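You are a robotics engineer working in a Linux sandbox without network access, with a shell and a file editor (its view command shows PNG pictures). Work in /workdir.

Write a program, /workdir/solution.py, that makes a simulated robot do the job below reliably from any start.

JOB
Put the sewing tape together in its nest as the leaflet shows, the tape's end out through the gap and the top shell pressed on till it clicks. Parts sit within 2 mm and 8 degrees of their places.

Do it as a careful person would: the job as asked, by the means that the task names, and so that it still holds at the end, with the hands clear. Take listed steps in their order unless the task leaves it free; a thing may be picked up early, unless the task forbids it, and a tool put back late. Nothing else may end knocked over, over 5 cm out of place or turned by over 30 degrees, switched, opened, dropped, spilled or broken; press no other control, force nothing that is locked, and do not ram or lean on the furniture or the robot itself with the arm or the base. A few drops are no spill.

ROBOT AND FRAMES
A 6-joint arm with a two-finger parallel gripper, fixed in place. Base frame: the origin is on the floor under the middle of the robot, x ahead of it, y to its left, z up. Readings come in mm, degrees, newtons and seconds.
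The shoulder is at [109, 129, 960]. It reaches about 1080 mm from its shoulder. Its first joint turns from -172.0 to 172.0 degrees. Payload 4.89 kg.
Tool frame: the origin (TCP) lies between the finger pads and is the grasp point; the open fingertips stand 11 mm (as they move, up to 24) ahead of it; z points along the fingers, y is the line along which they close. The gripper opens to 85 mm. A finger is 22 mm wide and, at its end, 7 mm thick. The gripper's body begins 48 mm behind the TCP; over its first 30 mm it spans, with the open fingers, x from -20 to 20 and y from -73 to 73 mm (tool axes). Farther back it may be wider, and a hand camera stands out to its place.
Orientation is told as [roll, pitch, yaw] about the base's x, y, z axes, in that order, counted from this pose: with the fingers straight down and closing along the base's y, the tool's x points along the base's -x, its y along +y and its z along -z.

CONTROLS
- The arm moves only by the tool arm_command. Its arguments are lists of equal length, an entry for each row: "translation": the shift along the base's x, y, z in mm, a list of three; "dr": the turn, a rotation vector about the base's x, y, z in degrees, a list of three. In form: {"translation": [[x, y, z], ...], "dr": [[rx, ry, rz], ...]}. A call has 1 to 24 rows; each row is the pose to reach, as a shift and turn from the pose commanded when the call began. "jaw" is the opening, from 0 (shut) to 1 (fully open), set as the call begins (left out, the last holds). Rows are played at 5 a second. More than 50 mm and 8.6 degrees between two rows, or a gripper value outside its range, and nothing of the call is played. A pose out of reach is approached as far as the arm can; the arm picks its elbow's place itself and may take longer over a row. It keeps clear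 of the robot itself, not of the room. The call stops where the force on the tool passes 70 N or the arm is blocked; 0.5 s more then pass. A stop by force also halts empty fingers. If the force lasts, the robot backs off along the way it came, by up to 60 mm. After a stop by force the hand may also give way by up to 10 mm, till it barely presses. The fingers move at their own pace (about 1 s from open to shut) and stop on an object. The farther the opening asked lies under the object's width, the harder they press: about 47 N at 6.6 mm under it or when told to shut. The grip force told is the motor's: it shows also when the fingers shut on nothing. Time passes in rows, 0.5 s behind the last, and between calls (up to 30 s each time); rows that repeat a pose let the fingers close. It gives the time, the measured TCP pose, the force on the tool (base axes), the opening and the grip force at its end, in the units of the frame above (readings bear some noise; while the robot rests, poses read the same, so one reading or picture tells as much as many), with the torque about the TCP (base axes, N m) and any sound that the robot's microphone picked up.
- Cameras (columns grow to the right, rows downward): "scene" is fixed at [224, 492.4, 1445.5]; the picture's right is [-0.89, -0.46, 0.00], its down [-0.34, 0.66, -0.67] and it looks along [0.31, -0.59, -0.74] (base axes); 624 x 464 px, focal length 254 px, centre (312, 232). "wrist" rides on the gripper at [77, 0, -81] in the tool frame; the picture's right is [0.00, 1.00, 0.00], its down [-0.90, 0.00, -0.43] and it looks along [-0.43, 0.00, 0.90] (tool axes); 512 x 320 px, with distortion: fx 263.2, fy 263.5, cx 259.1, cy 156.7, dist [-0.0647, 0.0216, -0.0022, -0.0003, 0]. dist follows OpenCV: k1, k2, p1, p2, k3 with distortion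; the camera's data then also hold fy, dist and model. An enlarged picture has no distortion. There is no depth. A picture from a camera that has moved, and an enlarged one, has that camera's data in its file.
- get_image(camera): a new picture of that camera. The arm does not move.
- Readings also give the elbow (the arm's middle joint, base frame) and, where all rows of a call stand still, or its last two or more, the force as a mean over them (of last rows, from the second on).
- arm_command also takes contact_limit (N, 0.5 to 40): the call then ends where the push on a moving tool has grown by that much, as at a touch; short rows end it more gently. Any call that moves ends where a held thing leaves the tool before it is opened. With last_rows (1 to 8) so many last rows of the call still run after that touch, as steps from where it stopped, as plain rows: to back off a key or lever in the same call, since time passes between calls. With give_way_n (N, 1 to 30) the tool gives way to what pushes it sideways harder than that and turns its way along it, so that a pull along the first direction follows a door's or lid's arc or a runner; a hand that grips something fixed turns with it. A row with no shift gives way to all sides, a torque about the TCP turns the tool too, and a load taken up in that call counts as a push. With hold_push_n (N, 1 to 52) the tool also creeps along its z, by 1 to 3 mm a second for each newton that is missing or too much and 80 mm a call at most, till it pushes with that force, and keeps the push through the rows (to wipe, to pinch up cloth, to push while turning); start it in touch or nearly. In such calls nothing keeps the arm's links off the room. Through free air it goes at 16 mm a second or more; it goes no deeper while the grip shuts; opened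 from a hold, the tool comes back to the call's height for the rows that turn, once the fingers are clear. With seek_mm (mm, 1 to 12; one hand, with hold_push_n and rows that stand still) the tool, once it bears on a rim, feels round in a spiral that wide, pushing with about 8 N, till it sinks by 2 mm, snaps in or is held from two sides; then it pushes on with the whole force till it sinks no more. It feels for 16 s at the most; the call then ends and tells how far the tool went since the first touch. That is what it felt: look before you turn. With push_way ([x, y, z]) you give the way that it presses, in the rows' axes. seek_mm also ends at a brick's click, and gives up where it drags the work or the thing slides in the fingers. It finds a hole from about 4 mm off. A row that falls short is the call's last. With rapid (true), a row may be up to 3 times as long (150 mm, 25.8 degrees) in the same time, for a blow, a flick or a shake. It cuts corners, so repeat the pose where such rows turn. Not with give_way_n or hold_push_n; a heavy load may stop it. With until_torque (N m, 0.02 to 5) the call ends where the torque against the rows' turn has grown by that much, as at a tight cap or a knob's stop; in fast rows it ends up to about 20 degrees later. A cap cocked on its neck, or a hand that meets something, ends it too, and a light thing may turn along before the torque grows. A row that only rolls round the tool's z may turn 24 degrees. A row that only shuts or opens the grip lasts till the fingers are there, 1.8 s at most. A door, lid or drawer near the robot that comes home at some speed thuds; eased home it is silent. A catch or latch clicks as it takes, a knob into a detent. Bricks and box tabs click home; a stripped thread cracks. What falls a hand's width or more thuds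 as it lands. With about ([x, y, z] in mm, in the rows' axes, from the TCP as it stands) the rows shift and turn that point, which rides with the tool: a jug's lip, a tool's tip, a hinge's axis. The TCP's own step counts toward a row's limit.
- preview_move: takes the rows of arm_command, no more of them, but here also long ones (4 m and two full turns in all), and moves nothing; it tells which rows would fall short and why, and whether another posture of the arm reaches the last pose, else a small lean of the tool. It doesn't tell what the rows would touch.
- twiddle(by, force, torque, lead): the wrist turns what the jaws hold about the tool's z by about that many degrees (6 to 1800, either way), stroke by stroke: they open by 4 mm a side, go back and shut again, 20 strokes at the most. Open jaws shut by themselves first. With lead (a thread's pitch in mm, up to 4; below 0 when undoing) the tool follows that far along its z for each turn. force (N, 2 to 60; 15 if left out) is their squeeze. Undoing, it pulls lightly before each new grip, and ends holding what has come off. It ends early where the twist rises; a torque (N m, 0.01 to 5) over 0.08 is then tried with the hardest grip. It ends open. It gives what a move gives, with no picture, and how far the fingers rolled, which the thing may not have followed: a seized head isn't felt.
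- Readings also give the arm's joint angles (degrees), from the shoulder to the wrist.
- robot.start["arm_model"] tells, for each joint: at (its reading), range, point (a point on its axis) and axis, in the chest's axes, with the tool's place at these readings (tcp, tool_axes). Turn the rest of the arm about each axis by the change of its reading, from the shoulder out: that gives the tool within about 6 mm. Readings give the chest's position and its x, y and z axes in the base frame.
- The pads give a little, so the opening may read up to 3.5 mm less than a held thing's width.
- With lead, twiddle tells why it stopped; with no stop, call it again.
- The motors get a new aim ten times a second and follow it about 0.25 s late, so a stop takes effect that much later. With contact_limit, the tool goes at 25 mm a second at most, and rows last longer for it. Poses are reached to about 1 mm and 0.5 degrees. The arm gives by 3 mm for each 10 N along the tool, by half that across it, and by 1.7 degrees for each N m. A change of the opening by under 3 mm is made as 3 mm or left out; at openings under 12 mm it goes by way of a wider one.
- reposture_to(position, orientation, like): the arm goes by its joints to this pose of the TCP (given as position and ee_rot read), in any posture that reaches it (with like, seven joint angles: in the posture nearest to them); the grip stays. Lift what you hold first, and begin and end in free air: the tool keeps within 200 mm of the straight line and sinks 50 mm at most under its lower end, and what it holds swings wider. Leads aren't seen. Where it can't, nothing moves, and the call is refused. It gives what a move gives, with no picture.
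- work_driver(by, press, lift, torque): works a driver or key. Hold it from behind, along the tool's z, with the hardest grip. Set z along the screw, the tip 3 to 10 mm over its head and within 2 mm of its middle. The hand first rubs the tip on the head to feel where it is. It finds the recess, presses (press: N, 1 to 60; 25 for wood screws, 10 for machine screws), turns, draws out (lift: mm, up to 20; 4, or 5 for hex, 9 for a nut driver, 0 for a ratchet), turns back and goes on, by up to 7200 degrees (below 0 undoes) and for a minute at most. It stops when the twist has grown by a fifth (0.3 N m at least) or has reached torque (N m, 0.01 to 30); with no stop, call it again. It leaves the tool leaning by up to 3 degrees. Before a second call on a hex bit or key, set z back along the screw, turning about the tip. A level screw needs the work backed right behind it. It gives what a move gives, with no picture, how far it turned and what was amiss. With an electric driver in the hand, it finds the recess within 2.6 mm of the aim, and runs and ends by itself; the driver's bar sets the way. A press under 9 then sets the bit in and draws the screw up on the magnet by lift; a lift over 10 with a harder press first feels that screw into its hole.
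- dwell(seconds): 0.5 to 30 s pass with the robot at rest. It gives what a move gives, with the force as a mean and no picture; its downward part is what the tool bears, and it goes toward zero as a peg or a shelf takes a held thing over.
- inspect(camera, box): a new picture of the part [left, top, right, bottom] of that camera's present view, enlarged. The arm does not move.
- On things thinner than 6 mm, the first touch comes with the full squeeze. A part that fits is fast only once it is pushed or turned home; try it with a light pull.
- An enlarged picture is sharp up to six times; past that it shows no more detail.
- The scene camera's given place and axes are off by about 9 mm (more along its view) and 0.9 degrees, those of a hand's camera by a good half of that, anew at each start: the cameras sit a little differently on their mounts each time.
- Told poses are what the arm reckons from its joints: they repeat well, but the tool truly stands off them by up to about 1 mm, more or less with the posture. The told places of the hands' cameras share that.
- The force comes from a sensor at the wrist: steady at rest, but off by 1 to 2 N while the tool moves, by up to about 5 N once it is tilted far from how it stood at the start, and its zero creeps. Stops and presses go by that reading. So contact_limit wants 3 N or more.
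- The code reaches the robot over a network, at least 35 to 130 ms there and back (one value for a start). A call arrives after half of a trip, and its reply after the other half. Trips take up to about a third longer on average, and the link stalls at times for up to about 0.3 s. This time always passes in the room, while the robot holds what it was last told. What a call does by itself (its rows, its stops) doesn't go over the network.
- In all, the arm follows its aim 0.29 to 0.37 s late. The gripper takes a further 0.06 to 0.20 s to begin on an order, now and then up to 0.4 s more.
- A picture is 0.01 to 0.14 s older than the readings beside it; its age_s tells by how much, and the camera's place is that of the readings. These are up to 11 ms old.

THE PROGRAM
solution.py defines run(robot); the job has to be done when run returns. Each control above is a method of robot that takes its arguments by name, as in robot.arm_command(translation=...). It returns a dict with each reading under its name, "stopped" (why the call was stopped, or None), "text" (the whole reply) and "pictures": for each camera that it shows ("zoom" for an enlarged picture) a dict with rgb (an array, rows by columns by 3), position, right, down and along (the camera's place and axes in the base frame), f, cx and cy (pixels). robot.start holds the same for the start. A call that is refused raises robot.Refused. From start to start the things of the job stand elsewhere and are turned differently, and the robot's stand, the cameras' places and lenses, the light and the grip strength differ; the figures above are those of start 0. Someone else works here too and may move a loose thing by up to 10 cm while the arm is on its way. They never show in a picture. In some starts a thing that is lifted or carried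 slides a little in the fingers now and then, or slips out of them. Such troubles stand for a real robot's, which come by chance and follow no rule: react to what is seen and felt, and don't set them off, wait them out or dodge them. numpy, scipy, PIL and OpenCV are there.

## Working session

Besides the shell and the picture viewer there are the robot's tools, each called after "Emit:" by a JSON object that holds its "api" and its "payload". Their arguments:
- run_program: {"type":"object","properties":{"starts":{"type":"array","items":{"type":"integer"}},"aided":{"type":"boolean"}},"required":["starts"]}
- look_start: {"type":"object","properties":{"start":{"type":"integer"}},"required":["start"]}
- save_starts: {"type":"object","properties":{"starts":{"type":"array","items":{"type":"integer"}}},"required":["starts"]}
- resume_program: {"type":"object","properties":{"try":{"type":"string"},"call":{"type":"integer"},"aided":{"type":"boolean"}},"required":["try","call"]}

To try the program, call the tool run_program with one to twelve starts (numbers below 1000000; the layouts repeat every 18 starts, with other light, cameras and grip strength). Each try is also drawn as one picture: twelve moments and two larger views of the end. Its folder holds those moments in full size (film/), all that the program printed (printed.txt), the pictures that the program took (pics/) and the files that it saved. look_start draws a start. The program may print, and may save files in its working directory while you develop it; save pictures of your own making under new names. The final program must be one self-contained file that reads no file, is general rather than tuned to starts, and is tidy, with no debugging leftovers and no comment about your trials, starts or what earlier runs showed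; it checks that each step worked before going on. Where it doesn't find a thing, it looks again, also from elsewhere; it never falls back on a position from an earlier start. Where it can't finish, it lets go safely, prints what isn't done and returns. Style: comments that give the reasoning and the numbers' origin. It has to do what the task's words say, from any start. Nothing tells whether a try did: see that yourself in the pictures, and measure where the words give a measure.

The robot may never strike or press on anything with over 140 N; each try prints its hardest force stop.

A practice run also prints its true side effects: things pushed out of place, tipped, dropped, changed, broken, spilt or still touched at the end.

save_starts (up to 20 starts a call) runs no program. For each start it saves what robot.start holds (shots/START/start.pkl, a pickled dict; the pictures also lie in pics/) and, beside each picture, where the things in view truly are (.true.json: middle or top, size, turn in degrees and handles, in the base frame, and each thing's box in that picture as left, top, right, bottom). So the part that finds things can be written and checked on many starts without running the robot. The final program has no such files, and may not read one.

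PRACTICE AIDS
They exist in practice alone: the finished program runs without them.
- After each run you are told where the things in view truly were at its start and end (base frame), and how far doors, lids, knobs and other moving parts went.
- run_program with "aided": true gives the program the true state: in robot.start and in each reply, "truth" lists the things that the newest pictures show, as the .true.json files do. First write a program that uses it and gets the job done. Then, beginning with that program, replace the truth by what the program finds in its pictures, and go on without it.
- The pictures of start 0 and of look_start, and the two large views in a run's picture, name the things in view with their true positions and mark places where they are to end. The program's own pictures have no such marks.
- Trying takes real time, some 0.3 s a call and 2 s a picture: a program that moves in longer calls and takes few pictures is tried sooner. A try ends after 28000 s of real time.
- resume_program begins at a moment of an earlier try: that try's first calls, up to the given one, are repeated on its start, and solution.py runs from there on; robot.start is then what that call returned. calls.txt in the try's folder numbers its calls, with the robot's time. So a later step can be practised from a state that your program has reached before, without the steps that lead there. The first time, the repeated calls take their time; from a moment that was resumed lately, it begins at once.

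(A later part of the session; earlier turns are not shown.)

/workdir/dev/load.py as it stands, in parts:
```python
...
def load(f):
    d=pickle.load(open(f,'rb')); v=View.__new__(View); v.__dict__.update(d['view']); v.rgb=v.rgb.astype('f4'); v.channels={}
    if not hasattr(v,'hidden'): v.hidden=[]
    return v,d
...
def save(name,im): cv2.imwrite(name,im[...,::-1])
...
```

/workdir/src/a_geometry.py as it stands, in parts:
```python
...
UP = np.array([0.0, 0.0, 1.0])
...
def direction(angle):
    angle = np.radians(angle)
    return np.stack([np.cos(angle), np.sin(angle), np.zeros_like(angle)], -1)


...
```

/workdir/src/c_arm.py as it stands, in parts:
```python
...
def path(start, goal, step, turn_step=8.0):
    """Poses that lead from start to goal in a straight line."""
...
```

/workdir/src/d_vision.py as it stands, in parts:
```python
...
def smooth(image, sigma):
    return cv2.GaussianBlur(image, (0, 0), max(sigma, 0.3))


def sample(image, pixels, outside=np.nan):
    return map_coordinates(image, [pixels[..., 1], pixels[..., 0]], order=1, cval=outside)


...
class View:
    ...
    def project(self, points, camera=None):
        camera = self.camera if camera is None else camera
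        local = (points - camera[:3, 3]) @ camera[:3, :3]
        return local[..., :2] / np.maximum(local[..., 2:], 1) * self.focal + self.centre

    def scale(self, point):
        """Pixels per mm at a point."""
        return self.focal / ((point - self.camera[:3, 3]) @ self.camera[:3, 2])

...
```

View /tmp/m.png

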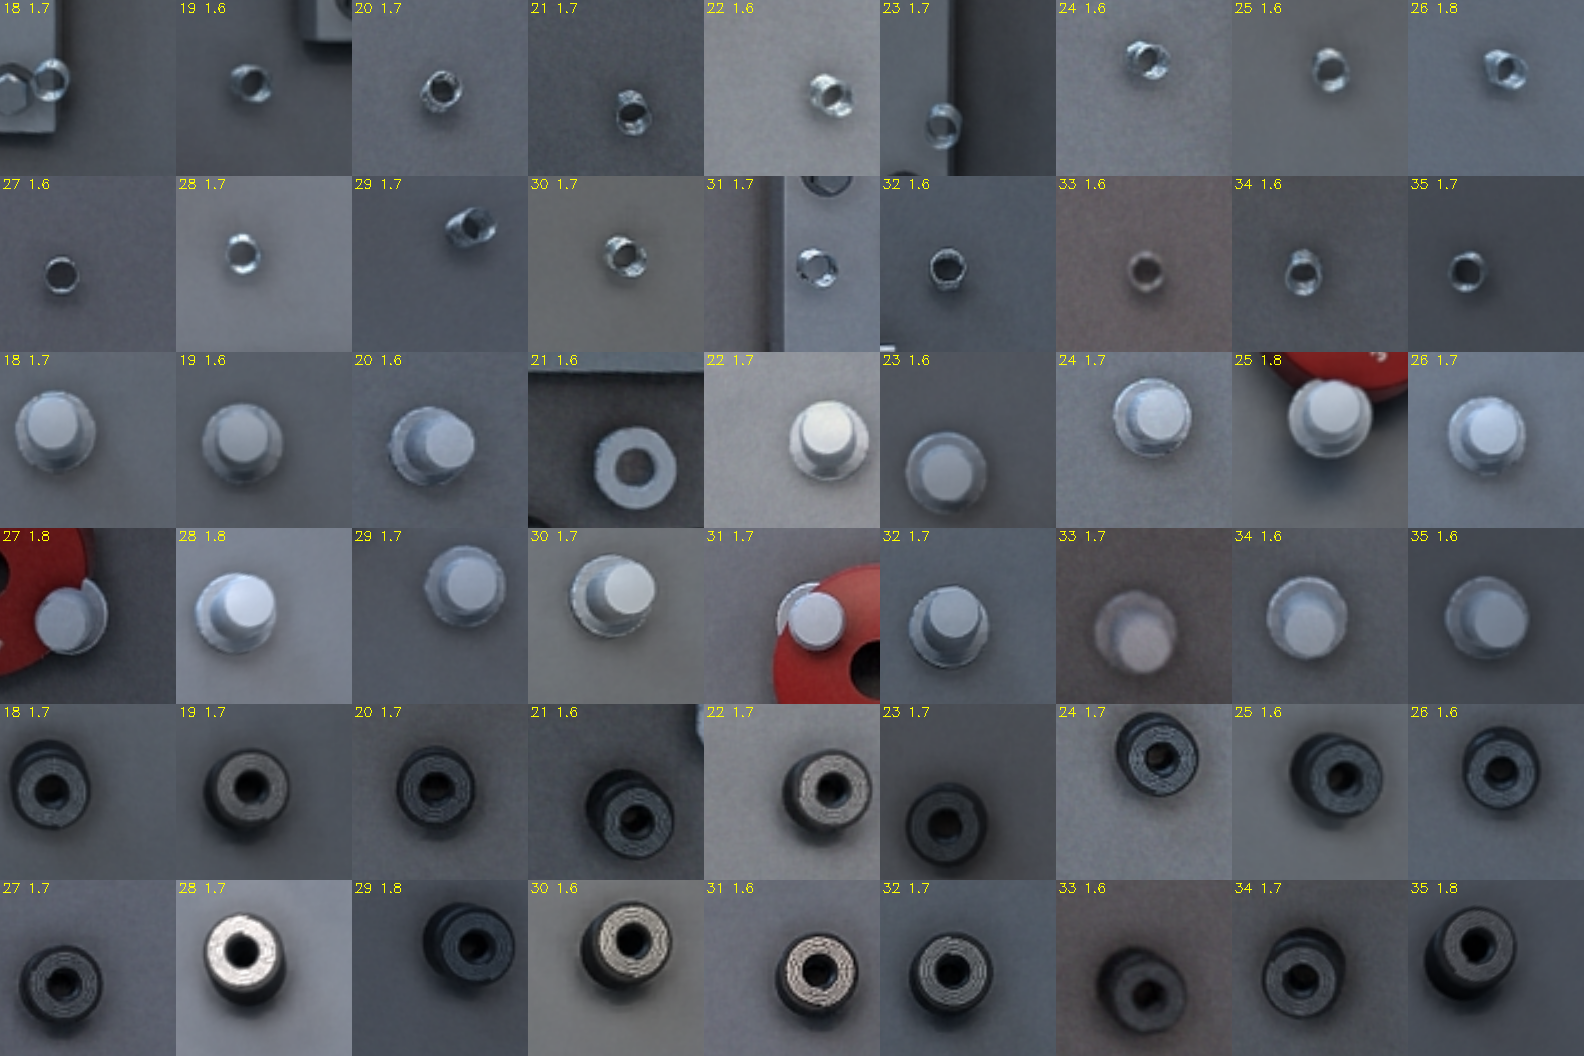

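```bash
cd /workdir && cp -r src src_old && python3 - <<'E'
import sys; sys.path.insert(0,'/workdir/dev')
from load import *
from scipy.optimize import minimize
fs=['013_start1/n032_second','013_start14/n033_second','013_start16/n029_second','013_start16/n031_second']
for f in fs:
    v,d=load(f'runs/{f}.pkl'); F=d['frame']; s=v.scale(F[:3,3]); L=np.log(v.rgb.sum(2)+20); R=smooth(L,.12*s)-smooth(L,.4*s)
    c=np.array(d['truth']['centre']); c[2]=730
    def sc(x,hand,turns=4):
        a=np.arange(0,360*turns,6.); P=direction(hand*a+x[3])*x[4]+UP*(x[2]+x[5]*a/360)[:,None]+c+(x[0],x[1],0)
        return np.tanh(sample(R,v.project(P),0)/.1).mean()
    for hand in (1,-1):
        best=max(((sc([x,y,.35,p,4,1.5],hand),x,y,p) for x in np.arange(-1.5,1.6,.25) for y in np.arange(-1.5,1.6,.25) for p in range(0,360,45)))
        r=minimize(lambda x:-sc([x[0],x[1],.35,x[2]*100,x[3],x[4]],hand),[best[1],best[2],best[3]/100,4,1.5],method='Nelder-Mead')
        x=r.x; print(f,hand,-r.fun,x,'yaw',d['truth']['yaw'],[round(sc([x[0],x[1],.35,x[2]*100,x[3],x[4]],hand,t)*t,2) for t in (3.5,3.75,4,4.25,4.5,5)])
E
```

```text
013_start1/n032_second 1 0.6685580015182495 [0.79 0.26 2.66 4.05 1.55] yaw -96.0 [np.float32(2.36), np.float32(2.52), np.float32(2.67), np.float32(2.91), np.float32(3.06), np.float32(3.2)]
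013_start1/n032_second -1 0.7321609258651733 [0.58 0.23 2.37 4.06 1.7 ] yaw -96.0 [np.float32(2.56), np.float32(2.68), np.float32(2.93), np.float32(2.89), np.float32(2.74), np.float32(2.6)]
013_start14/n033_second 1 0.6056822538375854 [0.19 0.42 1.62 4.05 1.64] yaw 124.0 [np.float32(2.15), np.float32(2.24), np.float32(2.42), np.float32(2.61), np.float32(2.84), np.float32(2.82)]
013_start14/n033_second -1 0.5188527703285217 [0.   0.36 0.49 4.03 1.64] yaw 124.0 [np.float32(1.81), np.float32(1.87), np.float32(2.08), np.float32(2.13), np.float32(2.36), np.float32(2.14)]
013_start16/n029_second 1 0.638863742351532 [0.62 1.15 2.25 4.1  1.7 ] yaw -82.0 [np.float32(2.07), np.float32(2.31), np.float32(2.56), np.float32(2.45), np.float32(2.35), np.float32(2.23)]
013_start16/n029_second -1 0.5815184116363525 [0.65 1.36 0.92 4.08 1.7 ] yaw -82.0 [np.float32(1.92), np.float32(2.11), np.float32(2.33), np.float32(2.42), np.float32(2.33), np.float32(2.17)]
013_start16/n031_second 1 0.6237595081329346 [0.62 1.11 1.94 4.08 1.68] yaw -82.0 [np.float32(2.02), np.float32(2.27), np.float32(2.5), np.float32(2.5), np.float32(2.41), np.float32(2.24)]
013_start16/n031_second -1 0.632308304309845 [0.49 1.68 2.2  3.96 1.9 ] yaw -82.0 [np.float32(2.09), np.float32(2.32), np.float32(2.53), np.float32(2.38), np.float32(2.27), np.float32(2.07)]
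```

```bash
cd /workdir && python3 - <<'E'
import sys; sys.path.insert(0,'/workdir/dev')
from load import *
fs=['013_start1/n032_second','013_start14/n033_second','013_start16/n029_second']
ims=[];ims2=[]
for f in fs:
    v,d=load(f'runs/{f}.pkl'); F=d['frame']; s=v.scale(F[:3,3]); L=np.log(v.rgb.sum(2)+20); R=smooth(L,.12*s)-smooth(L,.4*s)
    c=np.array(d['truth']['centre']); c[2]=730
    res=[]
    for turns,pt in ((4,1.5),(4.5,1.35),(4,1.6),(4.5,1.5),(4,1.7)):
        a=np.arange(0,360*turns,6.)
        H=lambda x,y,p: direction(a+p)*4.05+UP*(.35+pt*a/360)[:,None]+c+(x,y,0)
        best=max(((np.tanh(sample(R,v.project(H(x,y,p)),0)/.1).mean(),x,y,p) for x in np.arange(-1.5,1.6,.15) for y in np.arange(-1.5,1.6,.15) for p in range(0,360,20)))
        res.append((best,H(*best[1:]))); print(f,turns,pt,np.array(best),d['truth']['yaw']%360)
    P=res[0][1]
    cc=v.project(c+UP*3.3); k=40/s
    M=np.array([[k,0,250-k*cc[0]],[0,k,250-k*cc[1]]]); im=cv2.warpAffine(v.rgb*1.2,M,(500,500),flags=cv2.INTER_CUBIC).clip(0,255).astype('u1')
    for u in v.project(P): cv2.circle(im,tuple(np.round(M@np.r_[u,1]).astype(int)),1,(255,0,0),-1)
    ims.append(im)
save('/tmp/m.png',np.hstack(ims))
E
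```

```text
013_start1/n032_second 4 1.5 [0.66 0.6  0.45 0.  ] 264.0
013_start1/n032_second 4.5 1.35 [  0.46   0.75   0.3  200.  ] 264.0
013_start1/n032_second 4 1.6 [ 0.73  0.6   0.45 40.  ] 264.0
013_start1/n032_second 4.5 1.5 [  0.67   0.75   0.3  260.  ] 264.0
013_start1/n032_second 4 1.7 [ 0.77  0.75  0.3  20.  ] 264.0
013_start14/n033_second 4 1.5 [  0.55   0.15   0.45 120.  ] 124.0
013_start14/n033_second 4.5 1.35 [  0.37   0.15   0.6  120.  ] 124.0
013_start14/n033_second 4 1.6 [ 0.6 -0.   0.9  0. ] 124.0
013_start14/n033_second 4.5 1.5 [  0.57   0.15   0.6  180.  ] 124.0
013_start14/n033_second 4 1.7 [ 0.63 -0.    0.9  40.  ] 124.0
013_start16/n029_second 4 1.5 [  0.56   0.75   0.9  280.  ] 278.0
013_start16/n029_second 4.5 1.35 [ 0.39  0.6   1.2  80.  ] 278.0
013_start16/n029_second 4 1.6 [  0.62   0.75   1.05 260.  ] 278.0
013_start16/n029_second 4.5 1.5 [ 0.59  0.6   1.35 80.  ] 278.0
013_start16/n029_second 4 1.7 [  0.63   0.45   1.35 100.  ] 278.0
```

View /tmp/m.png

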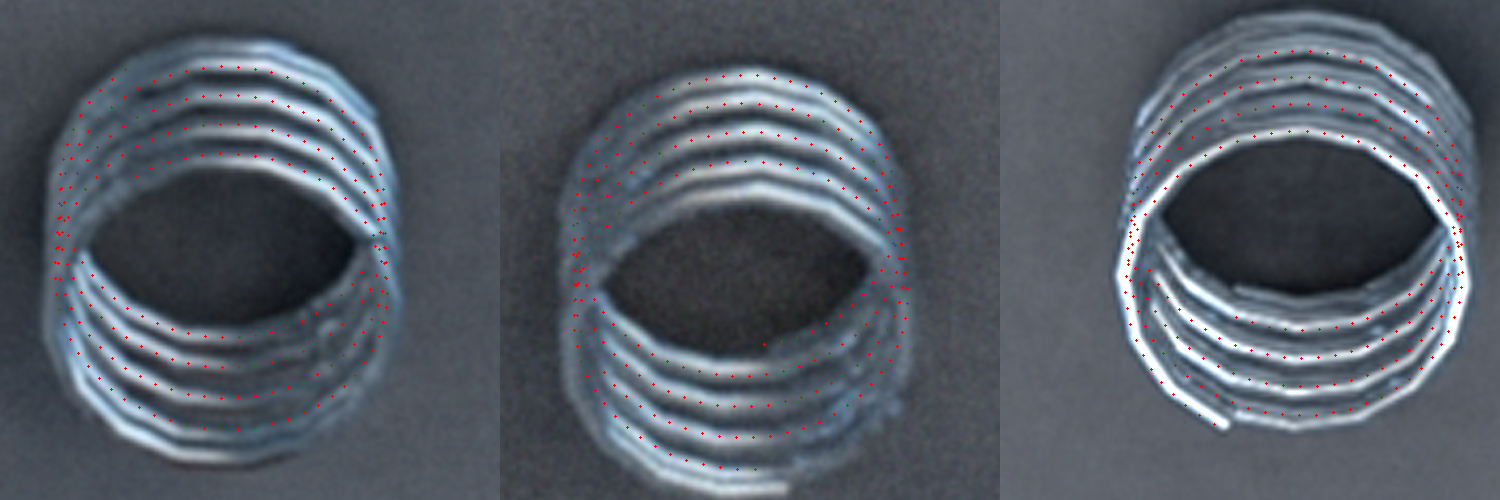

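```bash
cd /workdir && ls && cat build.sh && wc -l src/*.py dev/*.py && cat src/a_geometry.py src/b_things.py
```

```text
__pycache__
build.sh
dev
pics
runs
shots
solution.py
src
src_old
start0
#!/bin/bash
# build.sh [dev files...]
cd /workdir; cat src/[a-z]_*.py "$@" > solution.py; python3 -m py_compile solution.py
  101 src/a_geometry.py
   99 src/b_things.py
  147 src/c_arm.py
  183 src/d_vision.py
  102 src/e_eye.py
   41 src/f_bench.py
  288 src/g_job.py
    1 dev/cfg.py
   33 dev/common.py
   38 dev/dims.py
   73 dev/fit0.py
   46 dev/hook.py
   39 dev/load.py
   13 dev/mont.py
   15 dev/ortho.py
   11 dev/probe1.py
   23 dev/probe10.py
   23 dev/probe11.py
   28 dev/probe12.py
   21 dev/probe13.py
   10 dev/probe14.py
   14 dev/probe2.py
   11 dev/probe3.py
   21 dev/probe4.py
    7 dev/probe5.py
   17 dev/probe6.py
   20 dev/probe7.py
   25 dev/probe8.py
   23 dev/probe9.py
   28 dev/run_aided.py
   23 dev/setup.py
 1524 total
"""Put the sewing tape together in its nest, in the order of the leaflet.

The hand camera is first calibrated on the nest. Each part is then found in a
survey of the bench, measured from two close views by fitting its outline,
gripped where the fingers have room, measured again in the hand, lowered under
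force control and checked in its seat. Units: mm, degrees, newtons.
"""
from dataclasses import dataclass, field

import cv2
import numpy as np
from scipy.ndimage import map_coordinates
from scipy.optimize import least_squares
from scipy.spatial.transform import Rotation

UP = np.array([0.0, 0.0, 1.0])


class Trouble(Exception):
    """A step did not work; it may be tried again."""


class GiveUp(Exception):
    """The job cannot be finished."""


# ---------------------------------------------------------------- geometry
# A pose is a 4 x 4 matrix. A part's frame has its origin in the middle of its
# foot, z along its axis and, if it is keyed, x toward the tape's gap.

def pose(position=(0, 0, 0), turn=(0, 0, 0)):
    """The pose with this position and rotation vector."""
    result = np.eye(4)
    result[:3, :3] = Rotation.from_rotvec(turn, degrees=True).as_matrix()
    result[:3, 3] = position
    return result


def spin(angle):
    return pose(turn=(0, 0, angle))


def pitch(angle):
    return pose(turn=(0, angle, 0))


def shifted(frame, shift):
    return pose(shift) @ frame


def inverse(frame):
    return np.linalg.inv(frame)


def transform(frame, points):
    return np.asarray(points, float) @ frame[:3, :3].T + frame[:3, 3]


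def rotation_vector(matrix):
    return Rotation.from_matrix(matrix[:3, :3]).as_rotvec(degrees=True)


def wrap(angle):
    return (angle + 180.0) % 360.0 - 180.0


def heading(vector):
    return np.degrees(np.arctan2(vector[1], vector[0]))


def direction(angle):
    angle = np.radians(angle)
    return np.stack([np.cos(angle), np.sin(angle), np.zeros_like(angle)], -1)


def slant(frame):
    """The angle between a part's axis and the vertical."""
    return np.degrees(np.arccos(np.clip(frame[2, 2], -1, 1)))


def apart(a, b):
    """The level distance between two poses."""
    return float(np.hypot(*(a[:2, 3] - b[:2, 3])))


def grid(xs, ys, z=0.0):
    x, y = np.meshgrid(xs, ys)
    return np.stack([x, y, np.full(x.shape, float(z))], -1)


def disc(radius, z, hole=0.0, step=2.0):
    """Points that fill a level disc or ring, its rims included."""
    rings = [direction(np.linspace(0, 360, int(2 * np.pi * r / step) + 1, endpoint=False)) * r
             for r in np.linspace(hole, radius, int((radius - hole) / step) + 2)]
    return np.vstack(rings) + UP * z


def slab(length, width, z, step=2.5):
    """Points that fill a level rectangle, its rim included."""
    xs, ys = (np.linspace(-s / 2, s / 2, int(s / step) + 2) for s in (length, width))
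    return grid(xs, ys, z).reshape(-1, 3)


# ---------------------------------------------------------------- the things
# All sizes were measured in calibrated, enlarged pictures of the things.

@dataclass
class Outline:
    """Samples of a thing's edges. Each sample has a normal and three candidate
    points; the one that stands out farthest in a picture is the visible edge."""
    points: np.ndarray
    normals: np.ndarray

    def __add__(self, other):
        return Outline(np.vstack([self.points, other.points]),
                       np.vstack([self.normals, other.normals]))


def rim(profile, hole=False, angles=np.arange(0, 360, 5.0)):
    """The outline of a round wall, given as up to three (radius, height) corners."""
    out = direction(np.asarray(angles, float))
    profile = (list(profile) * 3)[:3]
    points = np.stack([out * r + UP * z for r, z in profile], 1)
    return Outline(points, -out if hole else out)


def nest_outline():
    """The nest's four arcs: radii 27.3 to 34, 3.9 high, chamfered inside."""
    outline = Outline(np.zeros((0, 3, 3)), np.zeros((0, 3)))
    for first, last in NEST_ARCS:
        angles = np.arange(first + 4, last - 3.9, 2.0)
        outline += rim([(34, 0), (34, 3.9)], angles=angles)
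        outline += rim([(27.3, 0), (27.3, 2.6), (28.6, 3.9)], hole=True, angles=angles)
        for angle, side in ((first, -90), (last, 90)):
            for radius in (30, 31, 32, 33):
                end = rim([(radius, 0), (radius, 3.9)], angles=[angle])
                outline += Outline(end.points, direction(np.array([angle + side], float)))
    return outline


# The nest's frame lies on its plate, x toward the wide gap for the tape. The
# eyelet goes into the narrow gap on the other side.
NEST_ARCS = ((30, 58), (-58, -30), (122, 170), (-170, -122))
NEST_OUTLINE = nest_outline()
NEST_PLATE = (102.0, 110.0, 12.0)
NEST_BOLTS = np.array([(x, y, 0.0) for x in (-40, 40) for y in (-44, 44)])
NEST_SURFACE = np.vstack(
    [slab(*NEST_PLATE[:2], 0)]
    + [disc(6.5, 1.2) + bolt for bolt in NEST_BOLTS]
    + [disc(5.2, 6.0) + bolt for bolt in NEST_BOLTS]
    + [direction(np.arange(a, b + 1, 2.0)) * r + UP * 3.9
       for a, b in NEST_ARCS for r in (27.5, 29.5, 32, 34)])


@dataclass
class Part:
    name: str
    colour: str             # the picture channel in which its outline shows
    outline: Outline
    tiers: tuple            # (radius, height, bore) of the tubes that it is made of
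    width: float            # across the wall that the fingers take
    tips: float             # the fingertips' height above its foot when it is gripped
    seat: float             # its foot's height above the nest's plate when it is in place
    keyed: bool = False     # whether its turn about its axis matters
    extra: np.ndarray = field(default_factory=lambda: np.zeros((0, 3)))

    @property
    def radius(self):
        return max(tier[0] for tier in self.tiers)

    @property
    def height(self):
        return max(tier[1] for tier in self.tiers)

    def surface(self):
        return np.vstack([disc(*tier) for tier in self.tiers] + [self.extra])

    def hull(self, margin=0.0):
        return np.vstack([disc(r + margin, z, r) for r, top, *_ in self.tiers for z in (0, top + margin)]
                         + [self.extra])


LOWER = Part('lower shell', 'red', rim([(26.8, 0.3), (27, 7), (24.6, 9)]),
             ((27, 7, 24.9), (24.9, 9, 23.3), (23.3, 2), (2.9, 21)), 54, 1.5, 0.0, True,
             slab(8, 7.6, 6) + (-31, 0, 0))
DRUM = Part('spring drum', 'dark', rim([(9.95, 0.6), (9.95, 7.1), (9.2, 8)]),
            ((10, 8),), 20, 3.2, 2.0)
SPOOL = Part('spool', 'white', rim([(22.55, 0.3), (22.55, 10.7)]) + rim([(3.3, 14)], hole=True),
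             ((22.5, 10.7), (12, 14)), 45, 7.8, 2.0, True,
             slab(16, 4, 10) + (30.5, 0, 0))
RING = Part('brake ring', 'green',
            rim([(17.7, 0), (17.7, 4)]) + rim([(12.4, 0.8), (12.4, 3.2), (13.1, 4)], hole=True),
            ((17.7, 4),), 35.4, 0.9, 12.7)
SPRING = Part('button spring', 'wire', rim([(4.3, 0.4), (4.3, 6.3)]),
              ((4.3, 6.7),), 8.6, 1.9, 16.0)
BUTTON = Part('rewind button', 'white', rim([(10, 0.2), (10, 1.6), (6.1, 9)]) + rim([(6.05, 9)]),
              ((10, 1.6), (7, 9)), 14, 2.8, 18.0)
TOP = Part('top shell', 'red', rim([(27, 0.3), (27, 14.6), (26.3, 15.3)]) + rim([(7.35, 16.1)], hole=True),
           ((27, 16),), 54, 4.0, 7.0, True)
STEPS = (LOWER, DRUM, SPOOL, RING, SPRING, BUTTON, TOP)
```

```bash
cd /workdir && cat src/c_arm.py src/d_vision.py
```

```text
# ---------------------------------------------------------------- the arm

FINGERS_DOWN = np.diag([-1.0, 1.0, -1.0, 1.0])
FULL_OPENING = 85.0
TOUCH = 3.5     # N: just above the force reading's error in motion


def tool_pose(yaw, lean=0.0, position=(0, 0, 0)):
    """The tool turned by yaw and leaning about its closing line; a positive
    lean raises the camera."""
    return pose(position) @ spin(yaw) @ pitch(lean) @ FINGERS_DOWN


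def fingertip(gap):
    """How far the fingertips stand ahead of the TCP: they swing on links of 57 mm.
    The numbers fit the heights at which they touch a flat top."""
    return 10.8 + 57.15 * (np.sqrt(1 - (gap / 114.3 - 0.095) ** 2) - 0.7615)


def hand_boxes(gap):
    """The hand as boxes (low and high corners) in the tool frame, from side views."""
    tip, half = fingertip(gap), gap / 2
    finger = [((-11, half, tip - 38), (11, half + 7.3, tip)),           # pad
              ((-8, half, tip - 40), (8, half + 13.5, tip - 6)),        # its backing
              ((-15, half, tip - 60), (15, half + 33, tip - 30))]       # links
    other = [((lo[0], -hi[1], lo[2]), (hi[0], -lo[1], hi[2])) for lo, hi in finger]
    rest = [((-20, -75, -100), (20, 75, -45)),                          # palm
            ((-40, -40, -200), (40, 40, -92)),                          # body
            ((-60, -60, -300), (60, 60, -190)),                         # wrist
            ((35, -18, -122), (100, 18, -76)),                          # camera
            ((-56, -18, -122), (-30, 18, -76))]                         # box opposite it
    return np.array(finger + other + rest, float)


def box_corners(boxes):
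    picks = np.array([(i, j, k) for i in (0, 1) for j in (0, 1) for k in (0, 1)])
    return boxes[:, picks, np.arange(3)]


def posture(tool):
    """The first joint, the last joint and the span from shoulder to wrist at a
    tool pose. The lengths are those of the robot's arm model."""
    wrist = tool[:3, 3] - 242 * tool[:3, 2] - (60, 0, 960)
    first = heading(wrist) - np.degrees(np.arcsin(134 / max(np.hypot(*wrist[:2]), 134)))
    link = np.cross(tool[:3, 2], direction(first + 90))
    link /= np.linalg.norm(link)
    wrist = wrist - 100 * link
    last = heading((-link @ tool[:3, 0], link @ tool[:3, 1]))
    return first, last, np.hypot(wrist @ direction(first), wrist[2])


def reachable(tool):
    """The stretched arm spans 817 mm and the last joint ends at 175 degrees."""
    _, last, span = posture(tool)
    return span < 810 and abs(last) < 166


def yaw_and_lean(tool):
    """The tool's orientation as a yaw, on the side that the last joint can turn
    through, followed by a rotation vector that is level."""
    x, y, z, w = Rotation.from_matrix((tool @ FINGERS_DOWN)[:3, :3]).as_quat()
    first, last, _ = posture(tool)
    yaw = first - last + wrap(2 * np.degrees(np.arctan2(z, w)) - first + last)
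    return np.r_[yaw, rotation_vector(spin(-yaw) @ tool @ FINGERS_DOWN)]


def path(start, goal, step, turn_step=8.0):
    """Poses that lead from start to goal in a straight line."""
    a, b = yaw_and_lean(start), yaw_and_lean(goal)
    shift = goal[:3, 3] - start[:3, 3]
    count = int(max(np.linalg.norm(shift) / step, np.linalg.norm(b - a) / turn_step)) + 1
    poses = []
    for share in np.arange(1, count + 1) / count:
        angles = a + (b - a) * share
        poses.append(pose(start[:3, 3] + shift * share) @ spin(angles[0])
                     @ pose(turn=angles[1:]) @ FINGERS_DOWN)
    return poses


def blend(a, b, share):
    """The pose that lies this share of the way from a to b."""
    result = pose(turn=share * rotation_vector(b @ inverse(a))) @ a
    result[:3, 3] = a[:3, 3] + share * (b[:3, 3] - a[:3, 3])
    return result


class Arm:
    """Moves the tool to poses in the base frame and keeps the last readings.
    tool is the measured pose, aim the commanded one that the rows count from."""

    def __init__(self, robot):
        self.robot = robot
        self.read(robot.start)
        self.aim = self.tool

    def read(self, reply):
        self.tool = pose(reply['position'])
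        self.tool[:3, :3] = Rotation.from_euler('xyz', reply['ee_rot'], degrees=True).as_matrix()
        self.tool = self.tool @ FINGERS_DOWN
        self.force = np.array(reply['ft_force'], float)
        self.gap, self.squeeze = reply['finger_gap'], reply['finger_force']
        self.heard = str(reply.get('heard') or '')
        return reply['stopped']

    def play(self, poses, **options):
        """Run through the poses; returns why the arm stopped early, or None."""
        for first in range(0, len(poses), 24):
            rows, start = poses[first:first + 24], self.aim
            stopped = self.read(self.robot.arm_command(
                translation=[(row[:3, 3] - start[:3, 3]).tolist() for row in rows],
                dr=[rotation_vector(row @ inverse(start)).tolist() for row in rows], **options))
            self.aim = rows[-1]
            if stopped:
                self.aim = self.tool
                if 'as far along' in stopped:
                    # A touch leaves the aim on the line of the rows.
                    line = rows[-1][:3, 3] - start[:3, 3]
                    self.aim = blend(start, rows[-1], (self.tool - start)[:3, 3] @ line / (line @ line))
                return stopped
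        if np.linalg.norm(self.force) < 2:
            # Joint friction scatters the reading by 0.5 mm, so it corrects the aim only in part.
            self.aim = blend(self.aim, self.tool, 0.25)
        return None

    def move(self, goal, step=30.0, **options):
        return self.play(path(self.aim, goal, step) + [goal], **options)

    def shift(self, shift, step=30.0, **options):
        return self.move(shifted(self.aim, shift), step, **options)

    def nudge(self, shift):
        """A small step; the still rows behind it give a mean of the force."""
        return self.play([shifted(self.aim, shift)] * 4)

    def feel(self, shift, limit=TOUCH, step=1.0):
        """Go along a line to its end, or until the force has grown by limit."""
        return self.play(path(self.aim, shifted(self.aim, shift), step), contact_limit=limit)

    def grip(self, gap):
        """Set the opening; the still rows give the fingers time for their stroke."""
        rows = 4 + int(abs(gap - self.gap) / 15)
        return self.play([self.aim] * rows, jaw=float(np.clip(gap / FULL_OPENING, 0, 1)))

    def rest(self, seconds=0.5):
        return self.read(self.robot.dwell(seconds=seconds))


# ---------------------------------------------------------------- pictures

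def smooth(image, sigma):
    return cv2.GaussianBlur(image, (0, 0), max(sigma, 0.3))


def sample(image, pixels, outside=np.nan):
    return map_coordinates(image, [pixels[..., 1], pixels[..., 0]], order=1, cval=outside)


def channel(rgb, colour, scale):
    """One channel of a picture in which things of that colour are high. Ratios
    are used, so neither exposure nor shadows matter much. scale is pixels per mm."""
    red, green, blue = np.moveaxis(smooth(rgb, 0.9) + 12, -1, 0)
    if colour == 'red':
        return 3 * (red - (green + blue) / 2) / (red + green + blue)
    if colour == 'green':
        return 4 * (green - (red + blue) / 2) / (red + green + blue)
    light = np.log(red + green)
    if colour == 'wire':
        # Bare wire has no colour of its own; it shows as fine, strong detail.
        detail = np.abs(smooth(light, 0.08 * scale) - smooth(light, 0.25 * scale))
        return np.log(smooth(detail, 0.12 * scale) + 0.01) / 2
    return -light if colour == 'dark' else light


def linear_channel(rgb, colour):
    """The same in linear light, where the lens's blur does not shift an edge."""
    red, green, blue = np.moveaxis(smooth((rgb / 255) ** 2.2, 0.9), -1, 0)
    return {'red': red - (green + blue) / 2, 'green': green - (red + blue) / 2,
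            'white': red + green, 'dark': -red - green}[colour]


def camera_frame(picture):
    frame = pose(picture['position'])
    u, _, v = np.linalg.svd(np.array([picture[k] for k in ('right', 'down', 'along')], float).T)
    frame[:3, :3] = u @ v
    return frame


class View:
    """An enlarged picture of the hand camera. error is the camera's true pose
    in its told frame; tool and gap tell where the fingers were."""

    def __init__(self, picture, error, tool, gap):
        self.rgb = picture['rgb'].astype(np.float32)
        self.focal = picture['f']
        self.centre = np.array([picture['cx'], picture['cy']]) - 0.5
        self.told = camera_frame(picture)
        self.camera = self.told @ error
        self.tool, self.gap = tool, gap
        self.hidden = []        # point sets of other things that stand in front
        self.channels = {}

    def project(self, points, camera=None):
        camera = self.camera if camera is None else camera
        local = (points - camera[:3, 3]) @ camera[:3, :3]
        return local[..., :2] / np.maximum(local[..., 2:], 1) * self.focal + self.centre

    def scale(self, point):
        """Pixels per mm at a point."""
        return self.focal / ((point - self.camera[:3, 3]) @ self.camera[:3, 2])

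    def channel(self, colour, point, linear=False):
        linear = linear and colour != 'wire'
        if (colour, linear) not in self.channels:
            self.channels[colour, linear] = (linear_channel(self.rgb, colour) if linear
                                             else channel(self.rgb, colour, self.scale(point)))
        return self.channels[colour, linear]

    def free(self, points):
        """Which points lie in the picture and are not hidden by the fingers."""
        mask = np.ones(self.rgb.shape[:2], np.uint8)
        boxes = hand_boxes(self.gap)[:6] + np.array([[-0.7], [0.7]])
        for corners in list(transform(self.tool, box_corners(boxes))) + self.hidden:
            cv2.fillConvexPoly(mask, cv2.convexHull(self.project(corners).astype(np.int32)), 0)
        return sample(mask.astype(np.float32), self.project(points), 0) > 0.9

    def plan(self, points):
        """The picture's colours at a grid of points: a view from straight above."""
        pixels = self.project(points).astype(np.float32)
        return cv2.remap(self.rgb, pixels[..., 0], pixels[..., 1], cv2.INTER_LINEAR,
                         borderMode=cv2.BORDER_REPLICATE)


# ---------------------------------------------------------------- outline fitting

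def visible_edge(view, outline, frame):
    """The outline's points that form the edge in this view (in the thing's
    frame), and the edge's normals in the picture."""
    pixels = view.project(transform(frame, outline.points))
    foot = outline.points[:, 0]
    along = view.project(transform(frame, foot + 0.1 * np.cross(UP, outline.normals))) - pixels[:, 0]
    outward = view.project(transform(frame, foot + 0.1 * outline.normals)) - pixels[:, 0]
    normals = along[:, ::-1] * (1, -1)
    normals *= np.sign((normals * outward).sum(1))[:, None]
    normals /= np.linalg.norm(normals, axis=1)[:, None] + 1e-12
    farthest = (pixels * normals[:, None]).sum(2).argmax(1)
    points = outline.points[np.arange(len(foot)), farthest]
    free = view.free(transform(frame, points))
    return points[free], normals[free]


def contrast(inner, outer, colour):
    """The step across an edge. White things can be shaded darker than the ground."""
    step = np.nan_to_num(inner - outer)
    return np.maximum(step, -0.6 * step) if colour == 'white' else step


def search(view, outline, colour, frame, shifts, blur):
    """The shift of a thing at which its outline fits the picture best, and the
    fit's score from 0 to 1. blur (mm) matches the spacing of the shifts."""
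    points, normals = visible_edge(view, outline, frame)
    if len(points) < 8:
        return frame, 0.0
    scale = view.scale(frame[:3, 3])
    image = smooth(view.channel(colour, frame[:3, 3]), 0.5 * blur * scale)
    pixels = view.project(transform(frame, points) + shifts[:, None])
    across = normals * max(blur * scale, 1.5)
    step = contrast(sample(image, pixels - across), sample(image, pixels + across), colour)
    scores = np.tanh(step / 0.2).mean(1)
    return shifted(frame, shifts[scores.argmax()]), float(scores.max())


def level_shifts(reach, step):
    steps = np.arange(-reach, reach + step / 2, step)
    return grid(steps, steps).reshape(-1, 3)


def find_edges(view, outline, colour, frame, reach):
    """Look across the outline, up to reach mm each way, for the sharpest step.
    Returns the outline's points, the edge's pixels and normals, and how many
    points were in sight."""
    points, normals = visible_edge(view, outline, frame)
    pixels = view.project(transform(frame, points))
    width = max(reach * view.scale(frame[:3, 3]), 2.5) + 1
    offsets = np.arange(-width, width + 0.01, 0.25)
    lines = pixels[:, None] + offsets[:, None] * normals[:, None]
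    profiles = [sample(view.channel(colour, frame[:3, 3], linear), lines) for linear in (False, reach < 1)]
    strength, steps = (contrast(p[:, :-8], p[:, 8:], colour) for p in profiles)
    best = steps.argmax(1)
    good = (best > 0) & (best < steps.shape[1] - 1) & (strength[np.arange(len(best)), best] > 0.025)
    edge = pixels + offsets[best + 4][:, None] * normals
    return points[good], edge[good], normals[good], len(points)


def misfit(view, edges, frame, camera=None):
    """How far (pixels) the found edges lie outside the outline at this pose."""
    points, pixels, normals, _ = edges
    return ((pixels - view.project(transform(frame, points), camera)) * normals).sum(1)


def fit(views, outline, colour, frame, leeway, axes=None):
    """Refine a pose so that the outline lies on the edges of all views.

    leeway tells how far (mm, degrees) the pose may plausibly move along and
    about the axes (the base's, if none are given). Blur makes things look a
    little fatter or thinner, so an even margin is fitted too. Returns the pose
    and the share of the outline that matches in the worst view."""
    axes = np.eye(3) if axes is None else axes
    leeway = np.r_[leeway, 0.08]

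    def moved(x):
        change = x * leeway
        return (pose(frame[:3, 3] + axes @ change[:3], axes @ change[3:6])
                @ shifted(frame, -frame[:3, 3]))

    def errors(x):
        return [misfit(view, e, moved(x)) / view.scale(frame[:3, 3]) - x[6] * leeway[6]
                for view, e in zip(views, edges)]

    def cost(x):
        scaled = np.concatenate(errors(x)) / 0.1
        return np.r_[np.sign(scaled) * np.sqrt(np.log1p(scaled ** 2)), 1.5 * x]

    x = np.zeros(7)
    for reach in (1.2, 0.7, 0.45):
        edges = [find_edges(view, outline, colour, moved(x), reach) for view in views]
        x = least_squares(cost, x, method='lm').x
    shares = [np.sum(np.abs(error) < 0.22) / max(e[3], 12) for error, e in zip(errors(x), edges)]
    return moved(x), float(min(shares))
```

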